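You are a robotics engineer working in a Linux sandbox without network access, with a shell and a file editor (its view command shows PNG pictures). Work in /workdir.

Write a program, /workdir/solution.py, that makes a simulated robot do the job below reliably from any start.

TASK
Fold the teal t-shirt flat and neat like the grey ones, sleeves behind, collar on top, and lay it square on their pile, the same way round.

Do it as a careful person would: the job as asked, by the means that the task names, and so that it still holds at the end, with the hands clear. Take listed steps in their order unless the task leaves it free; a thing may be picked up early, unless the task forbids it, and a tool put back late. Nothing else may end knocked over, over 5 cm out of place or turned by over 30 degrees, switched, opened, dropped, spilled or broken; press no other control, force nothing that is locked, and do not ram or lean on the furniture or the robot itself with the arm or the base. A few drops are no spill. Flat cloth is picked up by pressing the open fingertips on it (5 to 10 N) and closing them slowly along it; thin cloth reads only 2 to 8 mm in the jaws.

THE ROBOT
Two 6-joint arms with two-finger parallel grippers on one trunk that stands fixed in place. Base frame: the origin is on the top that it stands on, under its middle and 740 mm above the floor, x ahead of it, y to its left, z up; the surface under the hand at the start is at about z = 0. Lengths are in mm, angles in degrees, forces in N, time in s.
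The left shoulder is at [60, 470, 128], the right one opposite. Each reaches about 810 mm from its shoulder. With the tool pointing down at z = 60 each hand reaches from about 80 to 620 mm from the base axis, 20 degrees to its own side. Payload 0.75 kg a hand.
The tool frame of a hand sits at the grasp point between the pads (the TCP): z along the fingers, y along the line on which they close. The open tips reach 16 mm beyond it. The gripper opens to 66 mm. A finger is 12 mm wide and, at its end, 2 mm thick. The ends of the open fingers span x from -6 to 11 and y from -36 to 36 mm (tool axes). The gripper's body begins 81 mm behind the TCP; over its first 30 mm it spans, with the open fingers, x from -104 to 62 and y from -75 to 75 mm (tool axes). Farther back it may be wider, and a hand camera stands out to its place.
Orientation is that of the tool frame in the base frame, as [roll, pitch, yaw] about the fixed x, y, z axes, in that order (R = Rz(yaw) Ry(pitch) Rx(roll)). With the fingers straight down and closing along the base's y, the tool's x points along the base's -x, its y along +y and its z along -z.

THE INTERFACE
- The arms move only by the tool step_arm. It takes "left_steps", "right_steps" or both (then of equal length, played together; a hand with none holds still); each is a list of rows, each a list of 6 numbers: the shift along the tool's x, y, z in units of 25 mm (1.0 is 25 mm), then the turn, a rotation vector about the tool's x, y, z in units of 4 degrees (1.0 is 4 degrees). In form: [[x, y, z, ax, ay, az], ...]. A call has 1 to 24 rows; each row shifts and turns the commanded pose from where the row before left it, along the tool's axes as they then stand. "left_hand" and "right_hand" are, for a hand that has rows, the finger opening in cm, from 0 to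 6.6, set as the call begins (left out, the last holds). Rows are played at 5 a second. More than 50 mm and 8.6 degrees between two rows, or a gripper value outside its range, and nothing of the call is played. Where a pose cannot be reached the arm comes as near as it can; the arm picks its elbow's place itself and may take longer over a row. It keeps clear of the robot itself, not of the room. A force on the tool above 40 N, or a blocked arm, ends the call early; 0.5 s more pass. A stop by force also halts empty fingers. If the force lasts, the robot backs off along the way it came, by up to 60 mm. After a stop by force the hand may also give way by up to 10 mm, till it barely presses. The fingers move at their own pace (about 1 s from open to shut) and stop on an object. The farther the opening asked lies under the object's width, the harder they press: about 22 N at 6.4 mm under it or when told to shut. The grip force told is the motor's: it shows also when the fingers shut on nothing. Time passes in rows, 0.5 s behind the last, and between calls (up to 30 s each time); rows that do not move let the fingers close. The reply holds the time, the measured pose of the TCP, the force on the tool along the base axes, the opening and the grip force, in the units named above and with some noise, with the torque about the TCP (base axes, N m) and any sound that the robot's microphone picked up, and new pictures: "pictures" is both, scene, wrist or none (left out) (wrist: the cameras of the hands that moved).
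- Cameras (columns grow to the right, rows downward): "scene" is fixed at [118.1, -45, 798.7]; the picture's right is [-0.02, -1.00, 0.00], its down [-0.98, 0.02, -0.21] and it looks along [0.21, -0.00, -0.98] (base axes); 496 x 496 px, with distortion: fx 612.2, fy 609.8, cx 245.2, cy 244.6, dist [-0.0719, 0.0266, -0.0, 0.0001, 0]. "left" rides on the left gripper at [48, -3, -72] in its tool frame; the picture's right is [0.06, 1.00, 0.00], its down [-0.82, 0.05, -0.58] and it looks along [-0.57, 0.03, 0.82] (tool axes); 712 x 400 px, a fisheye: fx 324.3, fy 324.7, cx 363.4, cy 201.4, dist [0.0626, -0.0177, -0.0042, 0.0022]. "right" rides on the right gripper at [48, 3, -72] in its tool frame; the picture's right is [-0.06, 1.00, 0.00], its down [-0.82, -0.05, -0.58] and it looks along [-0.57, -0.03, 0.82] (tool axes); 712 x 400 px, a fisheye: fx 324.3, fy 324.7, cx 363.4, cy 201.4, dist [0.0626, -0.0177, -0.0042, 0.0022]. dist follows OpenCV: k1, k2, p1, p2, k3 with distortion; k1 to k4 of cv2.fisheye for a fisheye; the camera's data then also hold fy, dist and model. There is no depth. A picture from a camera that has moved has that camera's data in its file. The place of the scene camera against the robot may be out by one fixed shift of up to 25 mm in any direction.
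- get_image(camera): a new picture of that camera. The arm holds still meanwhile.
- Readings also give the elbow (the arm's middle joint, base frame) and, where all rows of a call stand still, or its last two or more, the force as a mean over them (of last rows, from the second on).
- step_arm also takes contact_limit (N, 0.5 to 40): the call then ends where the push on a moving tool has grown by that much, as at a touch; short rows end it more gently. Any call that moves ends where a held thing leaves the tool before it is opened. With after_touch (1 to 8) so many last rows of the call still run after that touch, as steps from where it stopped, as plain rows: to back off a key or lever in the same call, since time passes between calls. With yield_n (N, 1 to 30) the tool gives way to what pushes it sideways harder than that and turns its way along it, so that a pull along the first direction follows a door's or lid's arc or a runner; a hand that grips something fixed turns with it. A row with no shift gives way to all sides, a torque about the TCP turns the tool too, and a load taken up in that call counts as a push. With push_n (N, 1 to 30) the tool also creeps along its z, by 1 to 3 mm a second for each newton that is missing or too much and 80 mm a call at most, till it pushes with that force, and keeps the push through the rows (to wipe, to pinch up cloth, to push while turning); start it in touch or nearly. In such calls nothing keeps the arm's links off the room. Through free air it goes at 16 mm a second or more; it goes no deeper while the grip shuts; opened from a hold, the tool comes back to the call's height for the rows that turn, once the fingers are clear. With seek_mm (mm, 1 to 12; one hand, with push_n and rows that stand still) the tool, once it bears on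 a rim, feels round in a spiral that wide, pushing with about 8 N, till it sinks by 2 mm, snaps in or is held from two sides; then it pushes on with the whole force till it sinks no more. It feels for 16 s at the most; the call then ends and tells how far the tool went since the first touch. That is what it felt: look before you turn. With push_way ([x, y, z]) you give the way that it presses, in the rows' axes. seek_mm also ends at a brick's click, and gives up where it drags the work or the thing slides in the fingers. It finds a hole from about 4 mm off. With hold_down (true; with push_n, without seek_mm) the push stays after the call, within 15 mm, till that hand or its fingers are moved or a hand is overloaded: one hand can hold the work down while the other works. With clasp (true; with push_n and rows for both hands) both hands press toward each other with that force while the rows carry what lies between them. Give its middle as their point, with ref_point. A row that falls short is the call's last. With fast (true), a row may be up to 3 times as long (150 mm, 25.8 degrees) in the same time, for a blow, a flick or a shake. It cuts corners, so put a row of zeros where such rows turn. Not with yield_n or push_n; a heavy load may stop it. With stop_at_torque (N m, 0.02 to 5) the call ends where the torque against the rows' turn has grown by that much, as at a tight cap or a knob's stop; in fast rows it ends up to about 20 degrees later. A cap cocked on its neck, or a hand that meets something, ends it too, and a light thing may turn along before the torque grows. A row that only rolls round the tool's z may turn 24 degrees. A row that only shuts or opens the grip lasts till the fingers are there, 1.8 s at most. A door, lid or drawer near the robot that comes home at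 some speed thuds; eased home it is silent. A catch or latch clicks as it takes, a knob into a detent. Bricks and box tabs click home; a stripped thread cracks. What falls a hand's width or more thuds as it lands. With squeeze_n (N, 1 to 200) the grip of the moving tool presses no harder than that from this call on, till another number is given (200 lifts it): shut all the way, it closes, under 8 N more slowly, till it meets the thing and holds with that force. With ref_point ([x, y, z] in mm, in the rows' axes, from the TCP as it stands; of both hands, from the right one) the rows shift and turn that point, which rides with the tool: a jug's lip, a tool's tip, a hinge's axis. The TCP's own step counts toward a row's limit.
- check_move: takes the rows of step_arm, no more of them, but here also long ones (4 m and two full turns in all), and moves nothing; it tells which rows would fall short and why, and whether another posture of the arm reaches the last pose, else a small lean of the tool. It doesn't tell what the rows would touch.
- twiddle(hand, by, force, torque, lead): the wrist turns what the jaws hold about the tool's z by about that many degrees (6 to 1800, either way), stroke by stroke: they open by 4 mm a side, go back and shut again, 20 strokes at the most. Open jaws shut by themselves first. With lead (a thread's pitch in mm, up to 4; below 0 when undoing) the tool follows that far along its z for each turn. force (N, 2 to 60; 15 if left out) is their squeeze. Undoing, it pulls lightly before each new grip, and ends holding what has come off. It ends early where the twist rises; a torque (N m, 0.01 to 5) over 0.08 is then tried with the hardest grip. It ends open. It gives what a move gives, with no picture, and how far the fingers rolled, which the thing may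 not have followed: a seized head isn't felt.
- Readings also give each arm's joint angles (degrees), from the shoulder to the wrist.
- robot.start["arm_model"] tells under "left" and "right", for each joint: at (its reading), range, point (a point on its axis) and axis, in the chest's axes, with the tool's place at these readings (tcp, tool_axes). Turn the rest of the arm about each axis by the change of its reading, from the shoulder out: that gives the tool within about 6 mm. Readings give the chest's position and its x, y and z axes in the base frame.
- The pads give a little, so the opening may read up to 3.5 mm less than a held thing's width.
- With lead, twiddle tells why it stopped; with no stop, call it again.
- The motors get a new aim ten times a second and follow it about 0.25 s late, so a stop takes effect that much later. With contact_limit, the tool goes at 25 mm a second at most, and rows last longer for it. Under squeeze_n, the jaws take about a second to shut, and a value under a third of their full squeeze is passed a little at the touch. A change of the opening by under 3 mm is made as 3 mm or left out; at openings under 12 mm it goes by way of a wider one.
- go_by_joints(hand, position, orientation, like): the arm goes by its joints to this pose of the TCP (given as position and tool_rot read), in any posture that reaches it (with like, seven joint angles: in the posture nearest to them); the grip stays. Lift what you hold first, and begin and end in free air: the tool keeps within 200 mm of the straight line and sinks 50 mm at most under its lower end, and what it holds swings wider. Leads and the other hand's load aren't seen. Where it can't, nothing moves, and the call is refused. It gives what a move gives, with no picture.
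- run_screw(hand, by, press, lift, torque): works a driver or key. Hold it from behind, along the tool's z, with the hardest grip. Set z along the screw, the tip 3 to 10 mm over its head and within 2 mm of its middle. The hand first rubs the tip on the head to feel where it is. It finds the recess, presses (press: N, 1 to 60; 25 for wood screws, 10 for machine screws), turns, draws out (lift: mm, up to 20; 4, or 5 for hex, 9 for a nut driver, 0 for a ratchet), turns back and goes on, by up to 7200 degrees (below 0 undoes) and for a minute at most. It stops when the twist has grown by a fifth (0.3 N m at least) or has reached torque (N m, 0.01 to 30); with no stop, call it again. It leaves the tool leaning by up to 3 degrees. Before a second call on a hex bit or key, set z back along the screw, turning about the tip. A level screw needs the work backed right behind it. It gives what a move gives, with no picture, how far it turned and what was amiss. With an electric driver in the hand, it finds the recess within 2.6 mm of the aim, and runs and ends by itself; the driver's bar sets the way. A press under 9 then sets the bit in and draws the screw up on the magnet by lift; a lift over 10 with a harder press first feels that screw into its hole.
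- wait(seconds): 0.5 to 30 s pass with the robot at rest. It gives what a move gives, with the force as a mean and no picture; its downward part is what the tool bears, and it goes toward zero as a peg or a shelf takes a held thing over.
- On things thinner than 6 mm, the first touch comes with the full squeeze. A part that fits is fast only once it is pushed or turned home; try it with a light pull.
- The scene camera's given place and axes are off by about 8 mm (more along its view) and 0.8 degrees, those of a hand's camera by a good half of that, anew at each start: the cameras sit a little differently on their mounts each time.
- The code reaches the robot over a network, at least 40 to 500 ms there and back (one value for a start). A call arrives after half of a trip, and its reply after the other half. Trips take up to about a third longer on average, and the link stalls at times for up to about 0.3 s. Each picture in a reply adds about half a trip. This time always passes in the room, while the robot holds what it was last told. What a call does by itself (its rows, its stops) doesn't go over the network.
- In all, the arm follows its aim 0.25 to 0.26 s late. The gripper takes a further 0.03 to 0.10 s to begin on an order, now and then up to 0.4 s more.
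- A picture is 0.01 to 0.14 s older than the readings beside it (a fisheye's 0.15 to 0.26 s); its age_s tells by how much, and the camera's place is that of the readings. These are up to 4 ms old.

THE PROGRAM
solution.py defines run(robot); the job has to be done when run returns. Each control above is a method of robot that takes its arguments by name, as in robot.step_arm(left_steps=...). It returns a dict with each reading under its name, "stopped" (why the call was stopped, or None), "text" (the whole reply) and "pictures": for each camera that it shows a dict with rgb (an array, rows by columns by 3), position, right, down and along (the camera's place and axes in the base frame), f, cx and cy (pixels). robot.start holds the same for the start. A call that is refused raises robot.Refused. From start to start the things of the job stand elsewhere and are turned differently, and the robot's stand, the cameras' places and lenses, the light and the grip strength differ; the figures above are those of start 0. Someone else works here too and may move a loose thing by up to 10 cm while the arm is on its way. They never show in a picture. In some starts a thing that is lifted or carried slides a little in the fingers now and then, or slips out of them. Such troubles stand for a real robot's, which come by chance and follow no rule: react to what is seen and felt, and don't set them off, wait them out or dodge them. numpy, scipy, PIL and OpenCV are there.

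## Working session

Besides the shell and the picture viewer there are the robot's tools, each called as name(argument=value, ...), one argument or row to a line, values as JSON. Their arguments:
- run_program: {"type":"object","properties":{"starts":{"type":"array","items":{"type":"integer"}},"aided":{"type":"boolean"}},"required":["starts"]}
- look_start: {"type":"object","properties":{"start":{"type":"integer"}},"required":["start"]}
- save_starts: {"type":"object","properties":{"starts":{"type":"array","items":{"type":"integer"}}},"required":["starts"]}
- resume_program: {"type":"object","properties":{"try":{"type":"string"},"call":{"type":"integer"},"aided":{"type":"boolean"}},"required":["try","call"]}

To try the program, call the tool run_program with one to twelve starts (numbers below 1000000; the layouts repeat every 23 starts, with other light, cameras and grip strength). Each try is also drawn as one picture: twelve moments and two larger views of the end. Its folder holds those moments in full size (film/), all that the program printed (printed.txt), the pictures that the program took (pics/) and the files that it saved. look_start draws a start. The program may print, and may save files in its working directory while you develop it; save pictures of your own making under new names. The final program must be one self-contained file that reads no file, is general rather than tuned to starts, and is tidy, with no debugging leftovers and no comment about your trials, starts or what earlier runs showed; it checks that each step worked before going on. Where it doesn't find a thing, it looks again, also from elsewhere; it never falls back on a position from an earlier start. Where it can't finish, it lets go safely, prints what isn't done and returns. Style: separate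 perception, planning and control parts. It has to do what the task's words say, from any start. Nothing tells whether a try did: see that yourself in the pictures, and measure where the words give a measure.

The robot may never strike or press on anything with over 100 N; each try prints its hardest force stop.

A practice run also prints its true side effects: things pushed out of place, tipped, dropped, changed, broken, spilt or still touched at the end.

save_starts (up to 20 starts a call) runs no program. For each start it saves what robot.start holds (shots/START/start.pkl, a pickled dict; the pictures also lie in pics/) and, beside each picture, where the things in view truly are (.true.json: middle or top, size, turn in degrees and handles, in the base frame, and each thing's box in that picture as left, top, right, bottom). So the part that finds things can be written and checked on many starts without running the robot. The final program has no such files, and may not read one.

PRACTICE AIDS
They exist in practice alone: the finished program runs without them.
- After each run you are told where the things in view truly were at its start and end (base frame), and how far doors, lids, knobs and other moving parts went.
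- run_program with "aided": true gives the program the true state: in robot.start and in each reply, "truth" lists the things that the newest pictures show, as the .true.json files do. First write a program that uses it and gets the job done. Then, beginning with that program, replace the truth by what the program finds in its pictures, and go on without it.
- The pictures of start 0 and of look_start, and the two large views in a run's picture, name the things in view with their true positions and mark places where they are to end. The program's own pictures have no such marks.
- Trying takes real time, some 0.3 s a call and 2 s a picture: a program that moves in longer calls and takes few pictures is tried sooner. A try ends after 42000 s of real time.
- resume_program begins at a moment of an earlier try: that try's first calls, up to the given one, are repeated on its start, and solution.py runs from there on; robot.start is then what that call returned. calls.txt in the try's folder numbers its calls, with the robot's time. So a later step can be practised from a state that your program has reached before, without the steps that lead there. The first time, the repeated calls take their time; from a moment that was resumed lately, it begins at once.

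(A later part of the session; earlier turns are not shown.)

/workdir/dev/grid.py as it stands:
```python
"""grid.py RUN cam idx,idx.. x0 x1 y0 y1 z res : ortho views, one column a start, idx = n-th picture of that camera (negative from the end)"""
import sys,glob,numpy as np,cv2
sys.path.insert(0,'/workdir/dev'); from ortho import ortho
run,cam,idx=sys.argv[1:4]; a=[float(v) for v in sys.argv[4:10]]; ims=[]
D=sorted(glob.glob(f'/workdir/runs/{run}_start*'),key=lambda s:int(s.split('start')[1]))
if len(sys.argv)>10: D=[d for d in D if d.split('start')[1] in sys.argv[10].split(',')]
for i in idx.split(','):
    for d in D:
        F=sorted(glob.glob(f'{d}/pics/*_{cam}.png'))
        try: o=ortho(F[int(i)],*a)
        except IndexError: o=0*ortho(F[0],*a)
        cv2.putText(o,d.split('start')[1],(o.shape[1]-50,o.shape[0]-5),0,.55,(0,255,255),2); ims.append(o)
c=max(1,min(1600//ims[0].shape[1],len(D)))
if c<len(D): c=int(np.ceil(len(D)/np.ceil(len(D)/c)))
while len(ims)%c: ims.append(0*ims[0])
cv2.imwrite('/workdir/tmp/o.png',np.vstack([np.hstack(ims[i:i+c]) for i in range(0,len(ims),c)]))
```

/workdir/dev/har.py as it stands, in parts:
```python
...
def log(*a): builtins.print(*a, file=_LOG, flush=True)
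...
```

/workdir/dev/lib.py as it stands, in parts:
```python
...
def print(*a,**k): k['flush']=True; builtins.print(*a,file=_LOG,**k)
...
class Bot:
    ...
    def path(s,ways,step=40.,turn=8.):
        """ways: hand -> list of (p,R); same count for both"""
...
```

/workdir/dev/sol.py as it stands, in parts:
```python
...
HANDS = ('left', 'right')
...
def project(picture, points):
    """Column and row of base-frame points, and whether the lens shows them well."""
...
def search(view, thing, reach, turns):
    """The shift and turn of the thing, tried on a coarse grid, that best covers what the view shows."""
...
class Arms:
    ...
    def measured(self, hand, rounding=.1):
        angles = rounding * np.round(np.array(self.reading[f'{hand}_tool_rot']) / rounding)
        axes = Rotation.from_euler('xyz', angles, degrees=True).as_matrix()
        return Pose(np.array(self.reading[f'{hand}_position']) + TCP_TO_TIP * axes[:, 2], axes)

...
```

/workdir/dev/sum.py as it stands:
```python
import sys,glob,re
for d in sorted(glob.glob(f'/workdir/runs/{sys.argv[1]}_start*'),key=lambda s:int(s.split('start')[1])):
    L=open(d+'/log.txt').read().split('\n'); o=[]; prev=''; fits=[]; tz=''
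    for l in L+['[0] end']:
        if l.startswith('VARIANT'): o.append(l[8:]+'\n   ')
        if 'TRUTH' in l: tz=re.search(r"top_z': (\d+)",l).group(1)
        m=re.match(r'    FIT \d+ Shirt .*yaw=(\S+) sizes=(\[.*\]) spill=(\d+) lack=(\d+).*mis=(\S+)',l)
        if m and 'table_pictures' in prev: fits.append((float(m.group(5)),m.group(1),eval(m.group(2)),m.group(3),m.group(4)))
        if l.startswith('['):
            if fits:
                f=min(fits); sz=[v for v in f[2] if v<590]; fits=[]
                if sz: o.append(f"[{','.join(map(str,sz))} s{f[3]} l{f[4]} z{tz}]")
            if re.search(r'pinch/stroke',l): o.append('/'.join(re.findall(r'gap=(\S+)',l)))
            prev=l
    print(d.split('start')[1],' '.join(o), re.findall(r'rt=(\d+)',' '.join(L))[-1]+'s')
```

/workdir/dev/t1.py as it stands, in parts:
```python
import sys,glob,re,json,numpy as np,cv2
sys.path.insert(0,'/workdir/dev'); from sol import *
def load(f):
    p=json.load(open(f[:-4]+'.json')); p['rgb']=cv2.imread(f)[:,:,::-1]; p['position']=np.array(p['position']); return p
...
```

run_program(
  starts=[138,139,140,141,142,143,144,145,146,147,157,158],
  aided=true,
)

```text
start 138: the program ran to its end; ended at 205 s after 106 calls; force stops 0; side effects: none; picture: runs/047_start138/film.png
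truly, at the start (base frame, mm): teal t-shirt middle [317.0, -9.0, 2.0], its own corners (two of the hem, then the upper outer ends) [[592.0, -167.0, 2.0], [559.0, 196.0, 3.0], [166.0, 253.0, 3.0], [216.0, -294.0, 3.0]], the middle of its top edge [94.0, -29.0, 2.0], 100% lying open; folded grey t-shirt middle [430.0, 408.0, 31.0], turned 91.0 degrees; folded grey t-shirt middle [422.0, 403.0, 10.0], turned 89.0 degrees
truly, at the end (base frame, mm): teal t-shirt middle [445.0, 424.0, 53.0], its own corners (two of the hem, then the upper outer ends) [[406.0, 390.0, 62.0], [334.0, 464.0, 52.0], [402.0, 393.0, 64.0], [388.0, 470.0, 55.0]], the middle of its top edge [325.0, 443.0, 50.0], 28% lying open; folded grey t-shirt middle [438.0, 414.0, 31.0], turned 89.0 degrees; folded grey t-shirt middle [423.0, 404.0, 10.0], turned 88.0 degrees
The shirt is folded and lies on the pile.

start 139: the program ran to its end; ended at 183 s after 105 calls; force stops 0; side effects: none; picture: runs/047_start139/film.png
truly, at the start (base frame, mm): teal t-shirt middle [304.0, -76.0, 2.0], its own corners (two of the hem, then the upper outer ends) [[555.0, -270.0, 2.0], [572.0, 95.0, 3.0], [190.0, 204.0, 3.0], [165.0, -344.0, 3.0]], the middle of its top edge [80.0, -65.0, 2.0], 100% lying open; folded grey t-shirt middle [430.0, 408.0, 31.0], turned 91.0 degrees; folded grey t-shirt middle [422.0, 403.0, 10.0], turned 89.0 degrees
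truly, at the end (base frame, mm): teal t-shirt middle [437.0, 410.0, 52.0], its own corners (two of the hem, then the upper outer ends) [[324.0, 394.0, 52.0], [324.0, 432.0, 52.0], [386.0, 392.0, 51.0], [387.0, 465.0, 55.0]], the middle of its top edge [321.0, 419.0, 54.0], 28% lying open; folded grey t-shirt middle [430.0, 408.0, 31.0], turned 91.0 degrees; folded grey t-shirt middle [422.0, 403.0, 10.0], turned 89.0 degrees
The shirt is folded and lies on the pile.

start 140: the program ran to its end; ended at 219 s after 111 calls; force stops 0; side effects: none; picture: runs/047_start140/film.png
truly, at the start (base frame, mm): teal t-shirt middle [300.0, -49.0, 2.0], its own corners (two of the hem, then the upper outer ends) [[602.0, -146.0, 2.0], [495.0, 202.0, 3.0], [98.0, 176.0, 2.0], [260.0, -348.0, 3.0]], the middle of its top edge [86.0, -115.0, 2.0], 100% lying open; folded grey t-shirt middle [430.0, 408.0, 31.0], turned 91.0 degrees; folded grey t-shirt middle [422.0, 403.0, 10.0], turned 89.0 degrees
truly, at the end (base frame, mm): teal t-shirt middle [436.0, 419.0, 54.0], its own corners (two of the hem, then the upper outer ends) [[379.0, 421.0, 51.0], [361.0, 465.0, 55.0], [381.0, 390.0, 53.0], [390.0, 479.0, 58.0]], the middle of its top edge [322.0, 426.0, 55.0], 26% lying open; folded grey t-shirt middle [431.0, 408.0, 31.0], turned 91.0 degrees; folded grey t-shirt middle [422.0, 403.0, 10.0], turned 89.0 degrees
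The shirt is folded and lies on the pile.

start 141: the program ran to its end; ended at 193 s after 105 calls; force stops 0; side effects: none; picture: runs/047_start141/film.png
truly, at the start (base frame, mm): teal t-shirt middle [334.0, -75.0, 2.0], its own corners (two of the hem, then the upper outer ends) [[620.0, -213.0, 2.0], [561.0, 147.0, 3.0], [165.0, 176.0, 3.0], [253.0, -366.0, 3.0]], the middle of its top edge [113.0, -111.0, 2.0], 100% lying open; folded grey t-shirt middle [430.0, 408.0, 31.0], turned 91.0 degrees; folded grey t-shirt middle [422.0, 403.0, 10.0], turned 89.0 degrees
truly, at the end (base frame, mm): teal t-shirt middle [437.0, 404.0, 53.0], its own corners (two of the hem, then the upper outer ends) [[394.0, 374.0, 51.0], [313.0, 439.0, 52.0], [397.0, 373.0, 57.0], [388.0, 452.0, 54.0]], the middle of its top edge [321.0, 405.0, 50.0], 28% lying open; folded grey t-shirt middle [431.0, 408.0, 31.0], turned 91.0 degrees; folded grey t-shirt middle [422.0, 403.0, 10.0], turned 89.0 degrees
The shirt is folded and lies on the pile.

start 142: the program ran to its end; ended at 187 s after 108 calls; force stops 0; side effects: none; picture: runs/047_start142/film.png
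truly, at the start (base frame, mm): teal t-shirt middle [327.0, -57.0, 2.0], its own corners (two of the hem, then the upper outer ends) [[592.0, -232.0, 2.0], [581.0, 132.0, 3.0], [193.0, 213.0, 3.0], [208.0, -335.0, 3.0]], the middle of its top edge [103.0, -64.0, 2.0], 100% lying open; folded grey t-shirt middle [430.0, 408.0, 31.0], turned 91.0 degrees; folded grey t-shirt middle [422.0, 403.0, 10.0], turned 89.0 degrees
truly, at the end (base frame, mm): teal t-shirt middle [443.0, 387.0, 52.0], its own corners (two of the hem, then the upper outer ends) [[376.0, 368.0, 59.0], [391.0, 449.0, 59.0], [389.0, 396.0, 50.0], [353.0, 377.0, 45.0]], the middle of its top edge [318.0, 369.0, 43.0], 33% lying open; folded grey t-shirt middle [431.0, 408.0, 31.0], turned 91.0 degrees; folded grey t-shirt middle [422.0, 403.0, 10.0], turned 89.0 degrees
The shirt is folded and lies on the pile.

start 143: the program ran to its end; ended at 195 s after 99 calls; force stops 0; side effects: none; picture: runs/047_start143/film.png
truly, at the start (base frame, mm): teal t-shirt middle [343.0, -106.0, 2.0], its own corners (two of the hem, then the upper outer ends) [[628.0, -247.0, 2.0], [572.0, 113.0, 3.0], [176.0, 145.0, 3.0], [260.0, -397.0, 3.0]], the middle of its top edge [122.0, -141.0, 2.0], 100% lying open; folded grey t-shirt middle [430.0, 358.0, 31.0], turned 91.0 degrees; folded grey t-shirt middle [422.0, 353.0, 10.0], turned 89.0 degrees
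truly, at the end (base frame, mm): teal t-shirt middle [434.0, 360.0, 52.0], its own corners (two of the hem, then the upper outer ends) [[364.0, 341.0, 54.0], [305.0, 398.0, 52.0], [398.0, 314.0, 51.0], [381.0, 393.0, 55.0]], the middle of its top edge [327.0, 363.0, 51.0], 28% lying open; folded grey t-shirt middle [430.0, 358.0, 31.0], turned 91.0 degrees; folded grey t-shirt middle [422.0, 353.0, 10.0], turned 89.0 degrees
The shirt is folded and lies on the pile.

start 144: the program ran to its end; ended at 200 s after 111 calls; force stops 0; side effects: none; picture: runs/047_start144/film.png
truly, at the start (base frame, mm): teal t-shirt middle [290.0, -62.0, 2.0], its own corners (two of the hem, then the upper outer ends) [[597.0, -145.0, 2.0], [473.0, 198.0, 3.0], [78.0, 153.0, 3.0], [265.0, -363.0, 3.0]], the middle of its top edge [80.0, -138.0, 2.0], 100% lying open; folded grey t-shirt middle [430.0, 408.0, 31.0], turned 91.0 degrees; folded grey t-shirt middle [422.0, 403.0, 10.0], turned 89.0 degrees
truly, at the end (base frame, mm): teal t-shirt middle [451.0, 405.0, 53.0], its own corners (two of the hem, then the upper outer ends) [[410.0, 391.0, 50.0], [388.0, 451.0, 51.0], [416.0, 368.0, 54.0], [400.0, 436.0, 54.0]], the middle of its top edge [331.0, 401.0, 48.0], 28% lying open; folded grey t-shirt middle [430.0, 408.0, 31.0], turned 91.0 degrees; folded grey t-shirt middle [422.0, 403.0, 10.0], turned 89.0 degrees
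The shirt is folded and lies on the pile.

start 145: the program ran to its end; ended at 229 s after 126 calls; force stops 0; side effects: none; picture: runs/047_start145/film.png
truly, at the start (base frame, mm): teal t-shirt middle [329.0, -67.0, 2.0], its own corners (two of the hem, then the upper outer ends) [[609.0, -216.0, 2.0], [564.0, 146.0, 3.0], [169.0, 189.0, 3.0], [237.0, -355.0, 3.0]], the middle of its top edge [107.0, -95.0, 2.0], 100% lying open; folded grey t-shirt middle [430.0, 408.0, 31.0], turned 91.0 degrees; folded grey t-shirt middle [422.0, 403.0, 10.0], turned 89.0 degrees
truly, at the end (base frame, mm): teal t-shirt middle [450.0, 422.0, 54.0], its own corners (two of the hem, then the upper outer ends) [[398.0, 388.0, 52.0], [371.0, 454.0, 51.0], [397.0, 408.0, 49.0], [385.0, 450.0, 51.0]], the middle of its top edge [321.0, 439.0, 39.0], 30% lying open; folded grey t-shirt middle [445.0, 419.0, 31.0], turned 88.0 degrees; folded grey t-shirt middle [422.0, 404.0, 10.0], turned 89.0 degrees
The shirt is folded and lies on the pile.

start 146: the program ran to its end; ended at 184 s after 97 calls; force stops 0; side effects: none; picture: runs/047_start146/film.png
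truly, at the start (base frame, mm): teal t-shirt middle [293.0, -80.0, 2.0], its own corners (two of the hem, then the upper outer ends) [[580.0, -216.0, 2.0], [519.0, 143.0, 3.0], [122.0, 170.0, 3.0], [214.0, -371.0, 3.0]], the middle of its top edge [72.0, -117.0, 2.0], 100% lying open; folded grey t-shirt middle [430.0, 408.0, 31.0], turned 91.0 degrees; folded grey t-shirt middle [422.0, 403.0, 10.0], turned 89.0 degrees
truly, at the end (base frame, mm): teal t-shirt middle [442.0, 417.0, 52.0], its own corners (two of the hem, then the upper outer ends) [[327.0, 394.0, 50.0], [323.0, 418.0, 56.0], [405.0, 367.0, 51.0], [406.0, 462.0, 54.0]], the middle of its top edge [324.0, 429.0, 59.0], 27% lying open; folded grey t-shirt middle [430.0, 408.0, 31.0], turned 91.0 degrees; folded grey t-shirt middle [422.0, 403.0, 10.0], turned 89.0 degrees
The shirt is folded and lies on the pile.

start 147: the program ran to its end; ended at 204 s after 103 calls; force stops 0; side effects: none; picture: runs/047_start147/film.png
truly, at the start (base frame, mm): teal t-shirt middle [307.0, -28.0, 2.0], its own corners (two of the hem, then the upper outer ends) [[571.0, -204.0, 2.0], [562.0, 161.0, 3.0], [173.0, 243.0, 3.0], [187.0, -306.0, 3.0]], the middle of its top edge [83.0, -34.0, 2.0], 100% lying open; folded grey t-shirt middle [430.0, 458.0, 31.0], turned 91.0 degrees; folded grey t-shirt middle [422.0, 453.0, 10.0], turned 89.0 degrees
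truly, at the end (base frame, mm): teal t-shirt middle [439.0, 460.0, 54.0], its own corners (two of the hem, then the upper outer ends) [[361.0, 430.0, 53.0], [367.0, 495.0, 51.0], [386.0, 433.0, 53.0], [385.0, 484.0, 54.0]], the middle of its top edge [319.0, 462.0, 42.0], 29% lying open; folded grey t-shirt middle [436.0, 462.0, 31.0], turned 91.0 degrees; folded grey t-shirt middle [422.0, 454.0, 10.0], turned 89.0 degrees
The shirt is folded and lies on the pile.

start 157: the program ran to its end; ended at 259 s after 143 calls; force stops 0; side effects: none; picture: runs/047_start157/film.png
truly, at the start (base frame, mm): teal t-shirt middle [287.0, 52.0, 2.0], its own corners (two of the hem, then the upper outer ends) [[572.0, -88.0, 2.0], [515.0, 273.0, 3.0], [119.0, 302.0, 3.0], [205.0, -239.0, 3.0]], the middle of its top edge [66.0, 16.0, 2.0], 100% lying open; folded grey t-shirt middle [430.0, 508.0, 31.0], turned 91.0 degrees; folded grey t-shirt middle [422.0, 503.0, 10.0], turned 89.0 degrees
truly, at the end (base frame, mm): teal t-shirt middle [440.0, 504.0, 53.0], its own corners (two of the hem, then the upper outer ends) [[421.0, 483.0, 52.0], [342.0, 539.0, 53.0], [398.0, 470.0, 58.0], [357.0, 500.0, 47.0]], the middle of its top edge [310.0, 505.0, 42.0], 31% lying open; folded grey t-shirt middle [431.0, 508.0, 31.0], turned 91.0 degrees; folded grey t-shirt middle [422.0, 503.0, 10.0], turned 89.0 degrees
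The shirt is folded and lies on the pile.

start 158: the program ran to its end; ended at 230 s after 134 calls; force stops 0; side effects: none; picture: runs/047_start158/film.png
truly, at the start (base frame, mm): teal t-shirt middle [310.0, -43.0, 2.0], its own corners (two of the hem, then the upper outer ends) [[591.0, -191.0, 2.0], [544.0, 171.0, 3.0], [149.0, 213.0, 3.0], [220.0, -332.0, 3.0]], the middle of its top edge [88.0, -72.0, 2.0], 100% lying open; folded grey t-shirt middle [380.0, 408.0, 31.0], turned 91.0 degrees; folded grey t-shirt middle [372.0, 403.0, 10.0], turned 89.0 degrees
truly, at the end (base frame, mm): teal t-shirt middle [388.0, 402.0, 52.0], its own corners (two of the hem, then the upper outer ends) [[284.0, 375.0, 51.0], [284.0, 436.0, 52.0], [350.0, 374.0, 56.0], [334.0, 437.0, 53.0]], the middle of its top edge [270.0, 428.0, 47.0], 29% lying open; folded grey t-shirt middle [380.0, 408.0, 31.0], turned 91.0 degrees; folded grey t-shirt middle [372.0, 403.0, 10.0], turned 89.0 degrees
The shirt is folded and lies on the pile.
```

```bash
cd /workdir; python3 dev/ev.py 047; AFTER=1 python3 dev/ev.py 047 | grep -o "^ *[0-9]* \| z[0-9]*" | tr '\n' ' '; echo; python3 dev/sum.py 047; python3 dev/grid.py 047 left -2 250 620 200 640 55 1.15
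```

```text
  138 y408 near   3 far   3 left  20 right -13  250x222 | v  128  -87   99  -94 | neckv  29 hd -6.8 drag   8   6 -1° tip 114  88 z79 ok  
  139 y408 near  -1 far   2 left  18 right  -7  245x226 | v  126  -95   85  -99 | neckv  12 hd -5.1 drag   0   0  0° tip 104  84 z76 ok  
  140 y408 near  -1 far  -3 left  12 right -18  239x209 | v  120  -89   84  -78 | neckv  19 hd -4.4 drag   1   0  0° tip  99  90 z82 ok  
  141 y408 near   0 far  -3 left   7 right  -7  239x215 | v  115 -100   97  -91 | neckv  -2 hd  1.3 drag   0   0  0° tip 101  83 z81 ok  
  142 y408 near   4 far   0 left  -3 right  58  249x269 | v  103 -165   96 -116 | neckv -38 hd  6.9 drag   1   0  0° tip 111  88 z70 BAD 
  143 y358 near   2 far  -4 left  -3 right   3  242x215 | v  104 -111   98  -98 | neckv   6 hd -1.8 drag   0   0  0° tip 101  92 z74 ok  
  144 y408 near -10 far   9 left  -1 right   7  242x220 | v  105 -115  100  -95 | neckv  -5 hd  2.0 drag   0   0  0° tip 114  91 z75 ok  
  145 y408 near  14 far   3 left  18 right  -4  262x229 | v  126 -103  103  -90 | neckv  14 hd -1.9 drag  15  11 -3° tip 130  96 z82 ok  
  146 y408 near  -4 far   0 left  13 right  -9  240x219 | v  121  -98  105  -84 | neckv  22 hd -3.2 drag   0   0  0° tip 109  87 z77 ok  
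  147 y458 near   6 far  -6 left   9 right  -1  244x222 | v  116 -106   91 -101 | neckv   2 hd -1.8 drag   6   4  0° tip 109  90 z81 ok  
  157 y508 near  11 far   0 left   5 right  15  254x236 | v  110 -123  112  -94 | neckv   0 hd  2.5 drag   1   0  0° tip  99  93 z78 ok  
  158 y408 near   0 far   1 left  12 right   9  245x237 | v  120 -100   84 -116 | neckv  21 hd -9.7 drag   0   0  0° tip 108  85 z79 ok  
mean [  2.   0.   9.   3. 246. 227.   7.  -2.   3.   2. 108.  89.]
sd   [ 7.  4.  8. 19.  6. 15. 17.  4.  4.  3.  8.  4.]
  138   z78   139   z75   140   z76   141   z81   142   z70   143   z72   144   z73   145   z82   146   z76   147   z80   157   z75   158   z75 
138 3.4/4.8 [102,99 s0 l22 z21] 6.2/3.6 [109,106,104,77 s0 l0 z25] 7.6/8.1 [106,110,107,73,390 s0 l106 z37] 6.7/8.4 2635s
139 4.3/5.0 [108,87 s0 l0 z23] 4.7/4.7 [114,94,96,70,474 s0 l4 z23] 6.2/6.8 [118,98,96,79,391 s0 l0 z38] 7.4/7.8 1911s
140 5.7/4.9 [104,96 s0 l0 z22] 5.2/3.9 [110,96,101,73 s0 l0 z25] 7.0/7.0 [110,95,102,78,386 s0 l0 z35] 4.2/7.0 3.9 4.9 3397s
141 5.7/3.3 [111,89 s0 l0 z22] 5.1/6.0 [119,96,95,71 s0 l0 z27] 6.0/7.5 [118,106,97,75,390 s0 l63 z42] 8.1/6.9 2666s
142 3.6/3.1 [126,108 s0 l0 z24] 5.6/2.9 [135,112,94,78 s104 l0 z25] 6.6/6.6 [131,124,108,67,398 s106 l47 z34] 6.8/6.0 2553s
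143 5.3/4.0 [106,93 s0 l0 z28] 3.3/5.7 [105,96,107,83 s9 l9 z25] 5.5/7.3 [101,111,116,82,387 s0 l0 z33] 7.5/6.4 2322s
144 5.6/4.6 [112,98 s0 l0 z22] 4.3/4.0 [120,101,103,88 s0 l0 z23] 4.3/6.6 5.9 [118,112,109,79,385 s0 l2 z33] 5.9/7.3 2939s
145 5.0/4.3 [114,95 s0 l27 z24] 3.9/5.0 [123,114,98,78 s0 l0 z26] 6.2/6.9 [114,108,97,67,392 s0 l108 z35] 6.4/7.4 2506s
146 3.9/4.8 [101,91 s0 l0 z24] 4.5/4.2 [103,96,95,84 s58 l0 z29] 6.7/6.4 [106,95,99,82,387 s0 l135 z32] 6.4/6.7 2261s
147 4.2/5.5 [105,95 s0 l0 z22] 5.5/4.2 [111,102,97,82 s0 l7 z25] 7.2/7.6 [103,100,103,73,373 s0 l14 z34] 6.8/6.3 2654s
157 4.2/5.1 [108,99 s0 l0 z27] 4.2/6.1 [45,94 s925 l1836 z35] [87,101 s94 l4403 z35] 2.6/5.1 4.8 [109,101,118,83 s58 l14 z31] 8.6/6.7 [109,101,110,84,394 s0 l0 z40] 7.0/7.0 3158s
158 4.8/3.9 [106,94 s0 l18 z21] 6.0/4.2 [109,98,111,92 s0 l0 z27] 4.4/6.1 3.4 3.1 [104,102,114,77,372 s0 l0 z36] 4.1/7.5 3.2 3.6 3538s
```

View /workdir/tmp/o.png

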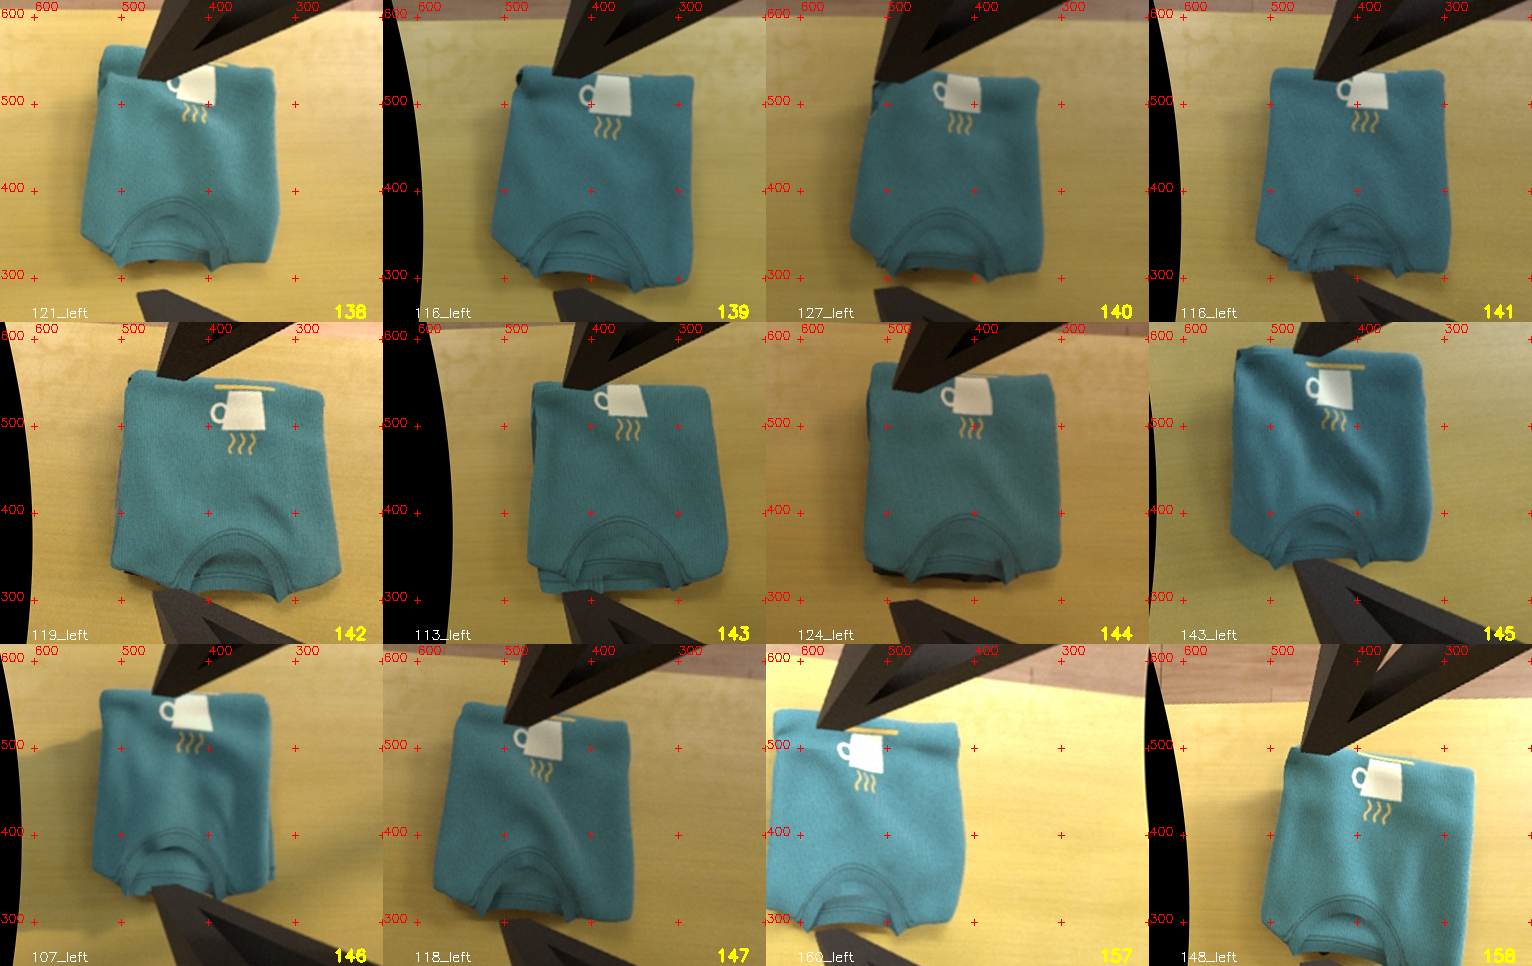

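```bash
cd /workdir; f(){ sed 's/rt=[0-9]* //;s/gf=[0-9.]* //g;s/ M=[-0-9.]*//g' | cut -c1-$1; }; sed -n '/^\[9\]/,/^\[2[12]\]/p' runs/047_start142/log.txt | sed "s/'centre.*top_z'/z/" | f 200; echo; sed -n '/^\[3[0-2]\]/,/^\[4[2]\]/p' runs/047_start157/log.txt | grep -v TRUTH | f 260; python3 - <<'E'
import glob,cv2,numpy as np
d='/workdir/runs/047_start142/'
a=[cv2.resize(cv2.imread(f),(400,400)) for f in sorted(glob.glob(d+'fit00*close*'))[-2:]]+[cv2.resize(cv2.imread(f),(400,400)) for f in sorted(glob.glob(d+'pics/*scene.png'))[1:3]]
b=[cv2.resize(cv2.imread(f),(400,400)) for f in sorted(glob.glob('/workdir/runs/047_start157/pics/*scene.png'))[2:6]]
cv2.imwrite('/workdir/tmp/o.png',np.vstack([np.hstack(a),np.hstack(b)]))
E
```

```text
[9] home_in/look 15 t=16.6 | l [554  61  47] F=[-5  4  0] gap=66.0 sl=0.9 | r [130  48  49] F=[ 0 -6 -1] gap=66.0 sl=-1.2
[10] look/picture get_image t=None rt=35
[11] look/picture get_image t=None rt=36
    FIT 7 Shirt xy=[ 98. -31.] yaw=-0.9 sizes=[600, 600, 600, 600, 600] spill=0 lack=38 area=15550 mis=0.003
    NEAR left tip at uv=[454.  99.] expected [455.  96.]
    FIT 8 Shirt xy=[107. -50.] yaw=4.0 sizes=[600, 600, 600, 600, 600] spill=0 lack=0 area=16121 mis=0.000
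    NEAR right tip at uv=[30. 96.] expected [31. 99.]
[12] take_hold/pinch 3 t=18.3 | l [558  59  16] F=[-5  6 -1] gap=42.0 sl=-0.7 | r [132  55  20] F=[0 1 2] gap=42.0 sl=-0.3
[13] pinch/settle 1 t=19.1 | l [559  57   8] F=[-6  4  1] gap=42.0 sl=-0.7 | r [132  57   9] F=[0 1 2] gap=42.0 sl=-0.4
[14] take_hold/pinch 6 t=20.9 | l [566  50   6] F=[-7  6  8] gap=41.9 sl=0.1 | r [132  59   6] F=[ 0  1 12] gap=41.5 sl=0.3
    TRUTH {z: 9, 'own_corners': [[591, -233, 2], [587, 125, 3], [196, 212, 3], [207, -333, 3]], 'lies_open': 1, 'neck': [104, -61, 2]}
[15] pinch/stroke 6 t=27.4 | l [568  48   5] F=[ 4 -6 11] gap=3.6 sl=0.5 | r [133  60   5] F=[ 1  2 10] gap=3.1 sl=0.5
    TRUTH {z: 20, 'own_corners': [[593, -221, 2], [586, 103, 8], [191, 196, 3], [208, -318, 3]], 'lies_open': 0.98, 'neck': [107, -45, 2]}
[16] take_hold/carry 3 t=28.6 | l [554  47  32] F=[ 6 -6  1] gap=3.5 sl=2.0 | r [132  33  42] F=[ 1  6 -2] gap=3.0 sl=-1.5
    TRUTH {z: 52, 'own_corners': [[594, -216, 2], [574, 98, 2], [175, 166, 2], [208, -318, 3]], 'lies_open': 0.92, 'neck': [107, -48, 2]}
[17] make/carry 22 t=33.6 | l [530 109 407] F=[-2  1  0] gap=3.4 sl=47.5 | r [ 532 -319  408] F=[-3  0 -3] gap=2.9 sl=-37.0
    TRUTH {z: 413, 'own_corners': [[596, 129, 141], [525, 120, 354], [521, -263, 261], [628, -244, 43]], 'lies_open': 0.25, 'neck': [540, -343, 301]}
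[18] make/carry 22 t=38.8 | l [158 113  21] F=[ 0 -3  2] gap=3.4 sl=17.9 | r [ 160 -322   22] F=[0 4 2] gap=2.8 sl=-7.2
    GREY [422.0, 403.0, 10.0] 89.0
    GREY [430.0, 408.0, 31.0] 91.0
    TRUTH {z: 32, 'own_corners': [[435, 131, 2], [198, 121, 2], [274, -260, 1], [528, -241, 2]], 'lies_open': 0.8, 'neck': [265, -351, 2]}
[19] fold_sides_and_hem/let_go 1 t=39.9 | l [157 115  20] F=[-1  0  1] gap=26.4 sl=17.8 | r [ 159 -323   21] F=[1 0 0] gap=25.8 sl=-7.1
    TRUTH {z: 24, 'own_corners': [[427, 128, 2], [191, 98, 2], [275, -265, 1], [529, -242, 1]], 'lies_open': 0.81, 'neck': [267, -355, 2]}
[20] fold_sides_and_hem 2 t=40.9 | l [148 121  56] F=[ 0  0 -3] gap=26.4 sl=10.1 | r [ 146 -326   65] F=[ 0  0 -2] gap=25.8 sl=-3.8
[21] survey/table_pictures 9 t=43.3 | l [256 409 200] F=[ 0 -1 -2] gap=26.4 sl=-0.4 | r [ 222 -472  305] F=[-1  0 -3] gap=25.8 sl=0.5

[30] home_in/look 3 t=60.4 | l [308 124  51] F=[-2  4 -1] gap=65.6 sl=-0.4 | r [ 357 -304   51] F=[1 1 0] gap=65.9 sl=0.6
[31] look/picture get_image t=None rt=613
[32] look/picture get_image t=None rt=614
    FIT 16 Shirt xy=[ 206. -340.] yaw=86.5 sizes=[108, 99, 600, 600, 600] spill=0 lack=0 area=14760 mis=0.000
    NEAR left tip at uv=[469. -73.] expected [465. -73.]
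    FIT 17 Shirt xy=[ 251. -330.] yaw=88.3 sizes=[108, 99, 600, 600, 600] spill=0 lack=0 area=15466 mis=0.000
    NEAR right tip at uv=[  29. -104.] expected [  29. -104.]
[33] take_hold/pinch 3 t=62.6 | l [311 117  22] F=[ 1 -2  1] gap=41.6 sl=-0.3 | r [ 358 -304   21] F=[0 1 1] gap=41.9 sl=0.1
[34] pinch/settle 1 t=63.5 | l [311 115  10] F=[0 0 2] gap=41.6 sl=-0.3 | r [ 357 -301    8] F=[0 0 2] gap=41.9 sl=0.1
[35] take_hold/pinch 6 t=65.9 | l [313 112   0] F=[-1  1 14] gap=41.0 sl=0.2 | r [ 359 -300    2] F=[-1 -1 12] gap=41.3 sl=-0.3
[36] pinch/stroke 6 t=72.6 | l [317 113  -1] F=[ 4 -2 13] gap=4.2 sl=0.5 | r [ 358 -300    2] F=[-2  0  9] gap=6.1 sl=-0.2
[37] take_hold/carry 3 t=74.5 | l [283 119  42] F=[ 0  0 -2] gap=0.0 sl=-1.0 | r [ 333 -305   53] F=[ 1  1 -2] gap=3.5 sl=1.2
[38] withdraw/let_go 1 t=75.8 | l [284 119  42] F=[ 0 -1 -2] gap=25.9 sl=-0.9 | r [ 333 -305   53] F=[ 0 -1 -2] gap=25.6 sl=1.3
[39] withdraw/rise 2 t=76.9 | l [284 117 101] F=[ 0  0 -2] gap=25.9 sl=-0.8 | r [ 332 -304  112] F=[ 0  0 -1] gap=25.6 sl=1.5
[40] survey/table_pictures 8 t=79.2 | l [257 397 208] F=[ 3 -1  1] gap=25.9 sl=-0.3 | r [ 220 -472  304] F=[ 0  0 -2] gap=25.6 sl=1.0
[41] table_pictures/picture get_image t=None rt=828
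    FIT 18 Shirt xy=[108.  85.] yaw=-65.6 sizes=[600, 600, 600, 600, 600] spill=1942 lack=23288 area=129130 mis=0.195
    FIT 19 Shirt xy=[ 206. -337.] yaw=85.3 sizes=[45, 94, 600, 600, 600] spill=925 lack=1836 area=110122 mis=0.025
    FIT 20 Shirt xy=[ 278. -354.] yaw=89.3 sizes=[115, 136, 97, 131, 600] spill=6649 lack=968 area=101776 mis=0.075
    FIT 21 Shirt xy=[ 254. -312.] yaw=88.8 sizes=[97, 121, 109, 138, 427] spill=6379 lack=468 area=101284 mis=0.068
[42] table_pictures/picture get_image t=None rt=834
```

View /workdir/tmp/o.png

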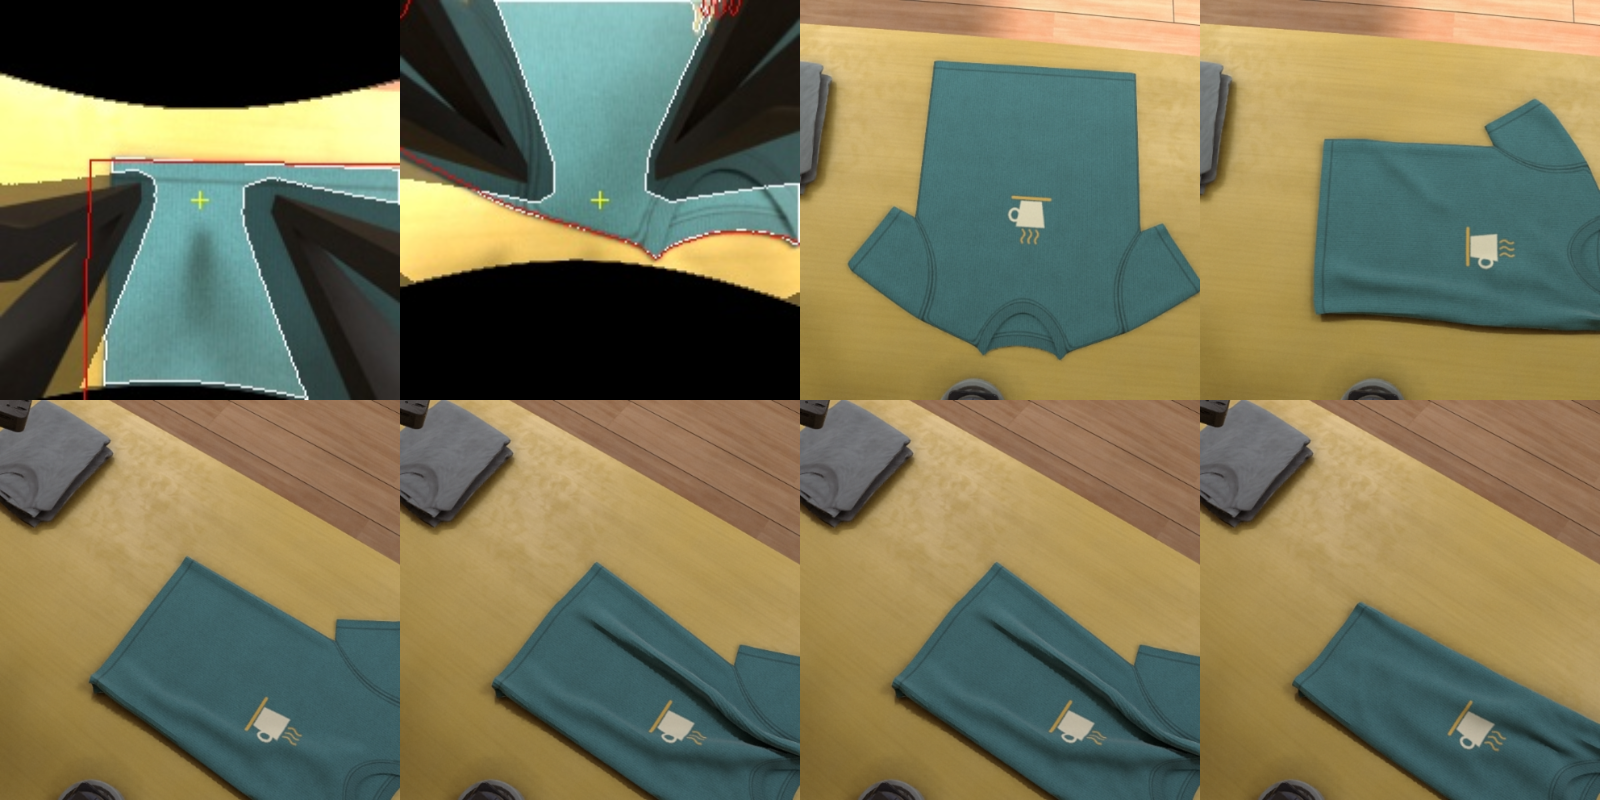

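```bash
cd /workdir; cat > dev/f1.py <<'E'
import sys,glob,re,numpy as np
def calls(d):
    C=[]
    for l in open(d+'/log.txt'):
        if l.startswith('['):
            c=dict(name=l.split()[1],line=l,truth=C[-1]['truth'] if C else None,fits=[])
            for h,p,F,g in re.findall(r'\| ([lr]) \[([^\]]*)\] F=\[([^\]]*)\] gap=(\S+)',l): c[h]=np.array(p.split(),float); c[h+'F']=np.array(F.split(),float); c[h+'g']=float(g)
            C.append(c)
        elif 'TRUTH' in l and C: C[-1]['truth']=eval(l.split('TRUTH')[1])
        elif 'FIT' in l:
            m=re.search(r'xy=\[([^\]]*)\] yaw=(\S+) sizes=(\[.*\]) .*mis=(\S+)',l); C[-1]['fits'].append((np.array(m[1].split(),float),float(m[2]),eval(m[3]),float(m[4])))
    return C
def loc(p,o,a):
    a=np.radians(a); d=np.array(p[:2])-np.array(o[:2]); return np.array([d@[np.cos(a),np.sin(a)],d@[-np.sin(a),np.cos(a)]])
if __name__=='__main__':
  R=[]
  for d in sorted(sum((glob.glob(f'/workdir/runs/{r}_start*') for r in sys.argv[1:]),[])):
    C=calls(d); k=next(i for i,c in enumerate(C) if 'r' in c and c['r'][2]>380)
    j=max(i for i in range(k) if C[i]['fits']); f=C[j]['fits'][-1]
    if len(C[j]['fits'])<2: continue
    press,close,lift,hang,laid,rel=C[k-3:k+3]; n=lambda c:np.array(c['truth']['neck']); s=lambda c:np.array(c['truth']['own_corners'][2])
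    sv=next(c for c in C[k:] if c['fits']); sz=min(sv['fits'],key=lambda f:f[3])[2]
    yaw=np.degrees(np.arctan2(*(np.mean(press['truth']['own_corners'][:2],0)-n(press))[1::-1]))
    row=[*loc(close['r'],f[0],f[1]),loc(close['r'],n(press),yaw)[1],loc(n(close),n(press),yaw)[1],loc(s(close),s(press),yaw)[1],close['rg'],hang['rg'],np.linalg.norm(n(hang)-hang['r']),np.linalg.norm(s(hang)-hang['r']),n(laid)[0]-laid['r'][0],s(laid)[0]-laid['r'][0],n(rel)[0]-s(rel)[0],sz[0]]
    R.append(row); print(d[-3:],' '.join('%5.1f'%v if i in(5,6) else '%4d'%v for i,v in enumerate(row)))
  print('       u vfit vtru dneck dslv gap gap hangN hangS laidN laidS slv edge'); R=np.array(R); print(R.mean(0).round()); print(R.std(0).round(1)); print(np.corrcoef(R.T)[-1].round(2))
E
python3 dev/f1.py 046 047
```

```text
126   34  107  105   21  -13   6.7   3.8   80  165   86  136  -49  109
127   33  107   97   22  -13   3.4   3.1   83  162   78  136  -58  104
128   33  107  101   22  -13   4.1   3.8   96  176   83  136  -54  103
129   35  107  105   21  -16   4.0   3.8   89  164   73  128  -55  103
130   30  108  109   22  -16   4.9   3.0   86  166   83  129  -46  102
131   32  104  105   20  -17   3.5   3.2   86  165   80  133  -53  101
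132   32  105   89   24  -10   5.8   2.9   80  183   70  140  -69   91
133   32  109  112   23  -14   3.2   3.1   98  178   82  135  -57  104
134   33  109  114   19  -17   3.3   3.1   90  157  101  125  -23  107
135   32  107  110   23  -15   3.9   3.9   93  169   79  130  -53  100
136   31  104   92   21  -19   3.8   3.5   72  169   69  144  -73   92
137   29  108   96   19   -6   4.6   3.2   74  171   86  130  -42   98
138   32  107  111   21  -14   4.8   3.4   92  171   82  138  -56  102
139   32  105  105   21  -14   5.0   4.0  103  167  101  142  -40  108
140   32  106  101   19  -16   4.9   3.1   86  165   85  121  -35  104
141   34  108  108   19  -13   3.3   3.0  103  167  104  133  -29  111
142   33  107  120   15  -15   3.1   2.9  109  157  105  114   -8  126
143   36  104  103   19  -15   4.0   3.5   94  172   77  130  -54  106
144   29  110  106   20  -13   4.6   4.0  103  165   93  129  -36  112
145   33  106  101   18  -18   4.3   3.6  100  162  100  134  -33  114
146   32  106   94   18  -11   4.8   2.8   85  171   77  137  -60  101
147   32  105  105   18  -15   5.5   3.0  103  161   94  126  -32  105
157   32  111  117   17  -16   5.1   3.2   89  158  104  116  -16  108
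158   32  107  113   20  -15   3.9   3.6  102  167   82  126  -45  106
       u vfit vtru dneck dslv gap gap hangN hangS laidN laidS slv edge
[ 33. 107. 106.  21. -15.   4.   3.  92. 168.  86. 131. -45. 105.]
[ 1.5  1.8  7.6  1.9  2.7  0.9  0.4  9.7  6.1 10.9  7.3 15.7  6.9]
[ 0.24  0.3   0.65 -0.66 -0.19 -0.22  0.06  0.74 -0.62  0.78 -0.56  0.79
  1.  ]
```

```bash
cd /workdir; cat > dev/t2.py <<'E'
import sys,pickle,numpy as np,cv2
sys.path.insert(0,'/workdir/dev'); from sol import *
I=[]
for s in range(12):
    st=pickle.load(open(f'/workdir/shots/{s}/start.pkl','rb'))
    for h in HANDS:
        p=st['pictures'][h]; R=Rotation.from_euler('xyz',st[h+'_tool_rot'],degrees=True).as_matrix(); t=np.array(st[h+'_position'])
        P=t+np.array([[x,y,16] for y in(-34,34) for x in (11,-6)])@R.T; c,r,_=project(p,P)
        im=cv2.resize(np.clip(p['rgb'][100:190,220:500,::-1]*1.4,0,255).astype(np.uint8),None,fx=1.4,fy=1.4)
        for a,b in zip(c,r): cv2.drawMarker(im,(int((a-220)*1.4),int((b-100)*1.4)),(0,0,255),0,7)
        cv2.putText(im,f"{s}{h[0]} {(R.T@(p['position']-t)).round(1)}",(90,120),0,.45,(255,255,255)); I.append(im)
cv2.imwrite('/workdir/tmp/o.png',np.vstack([np.hstack(I[i:i+4]) for i in range(0,24,4)]))
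E
python3 dev/t2.py
```

```text
(no output)
```

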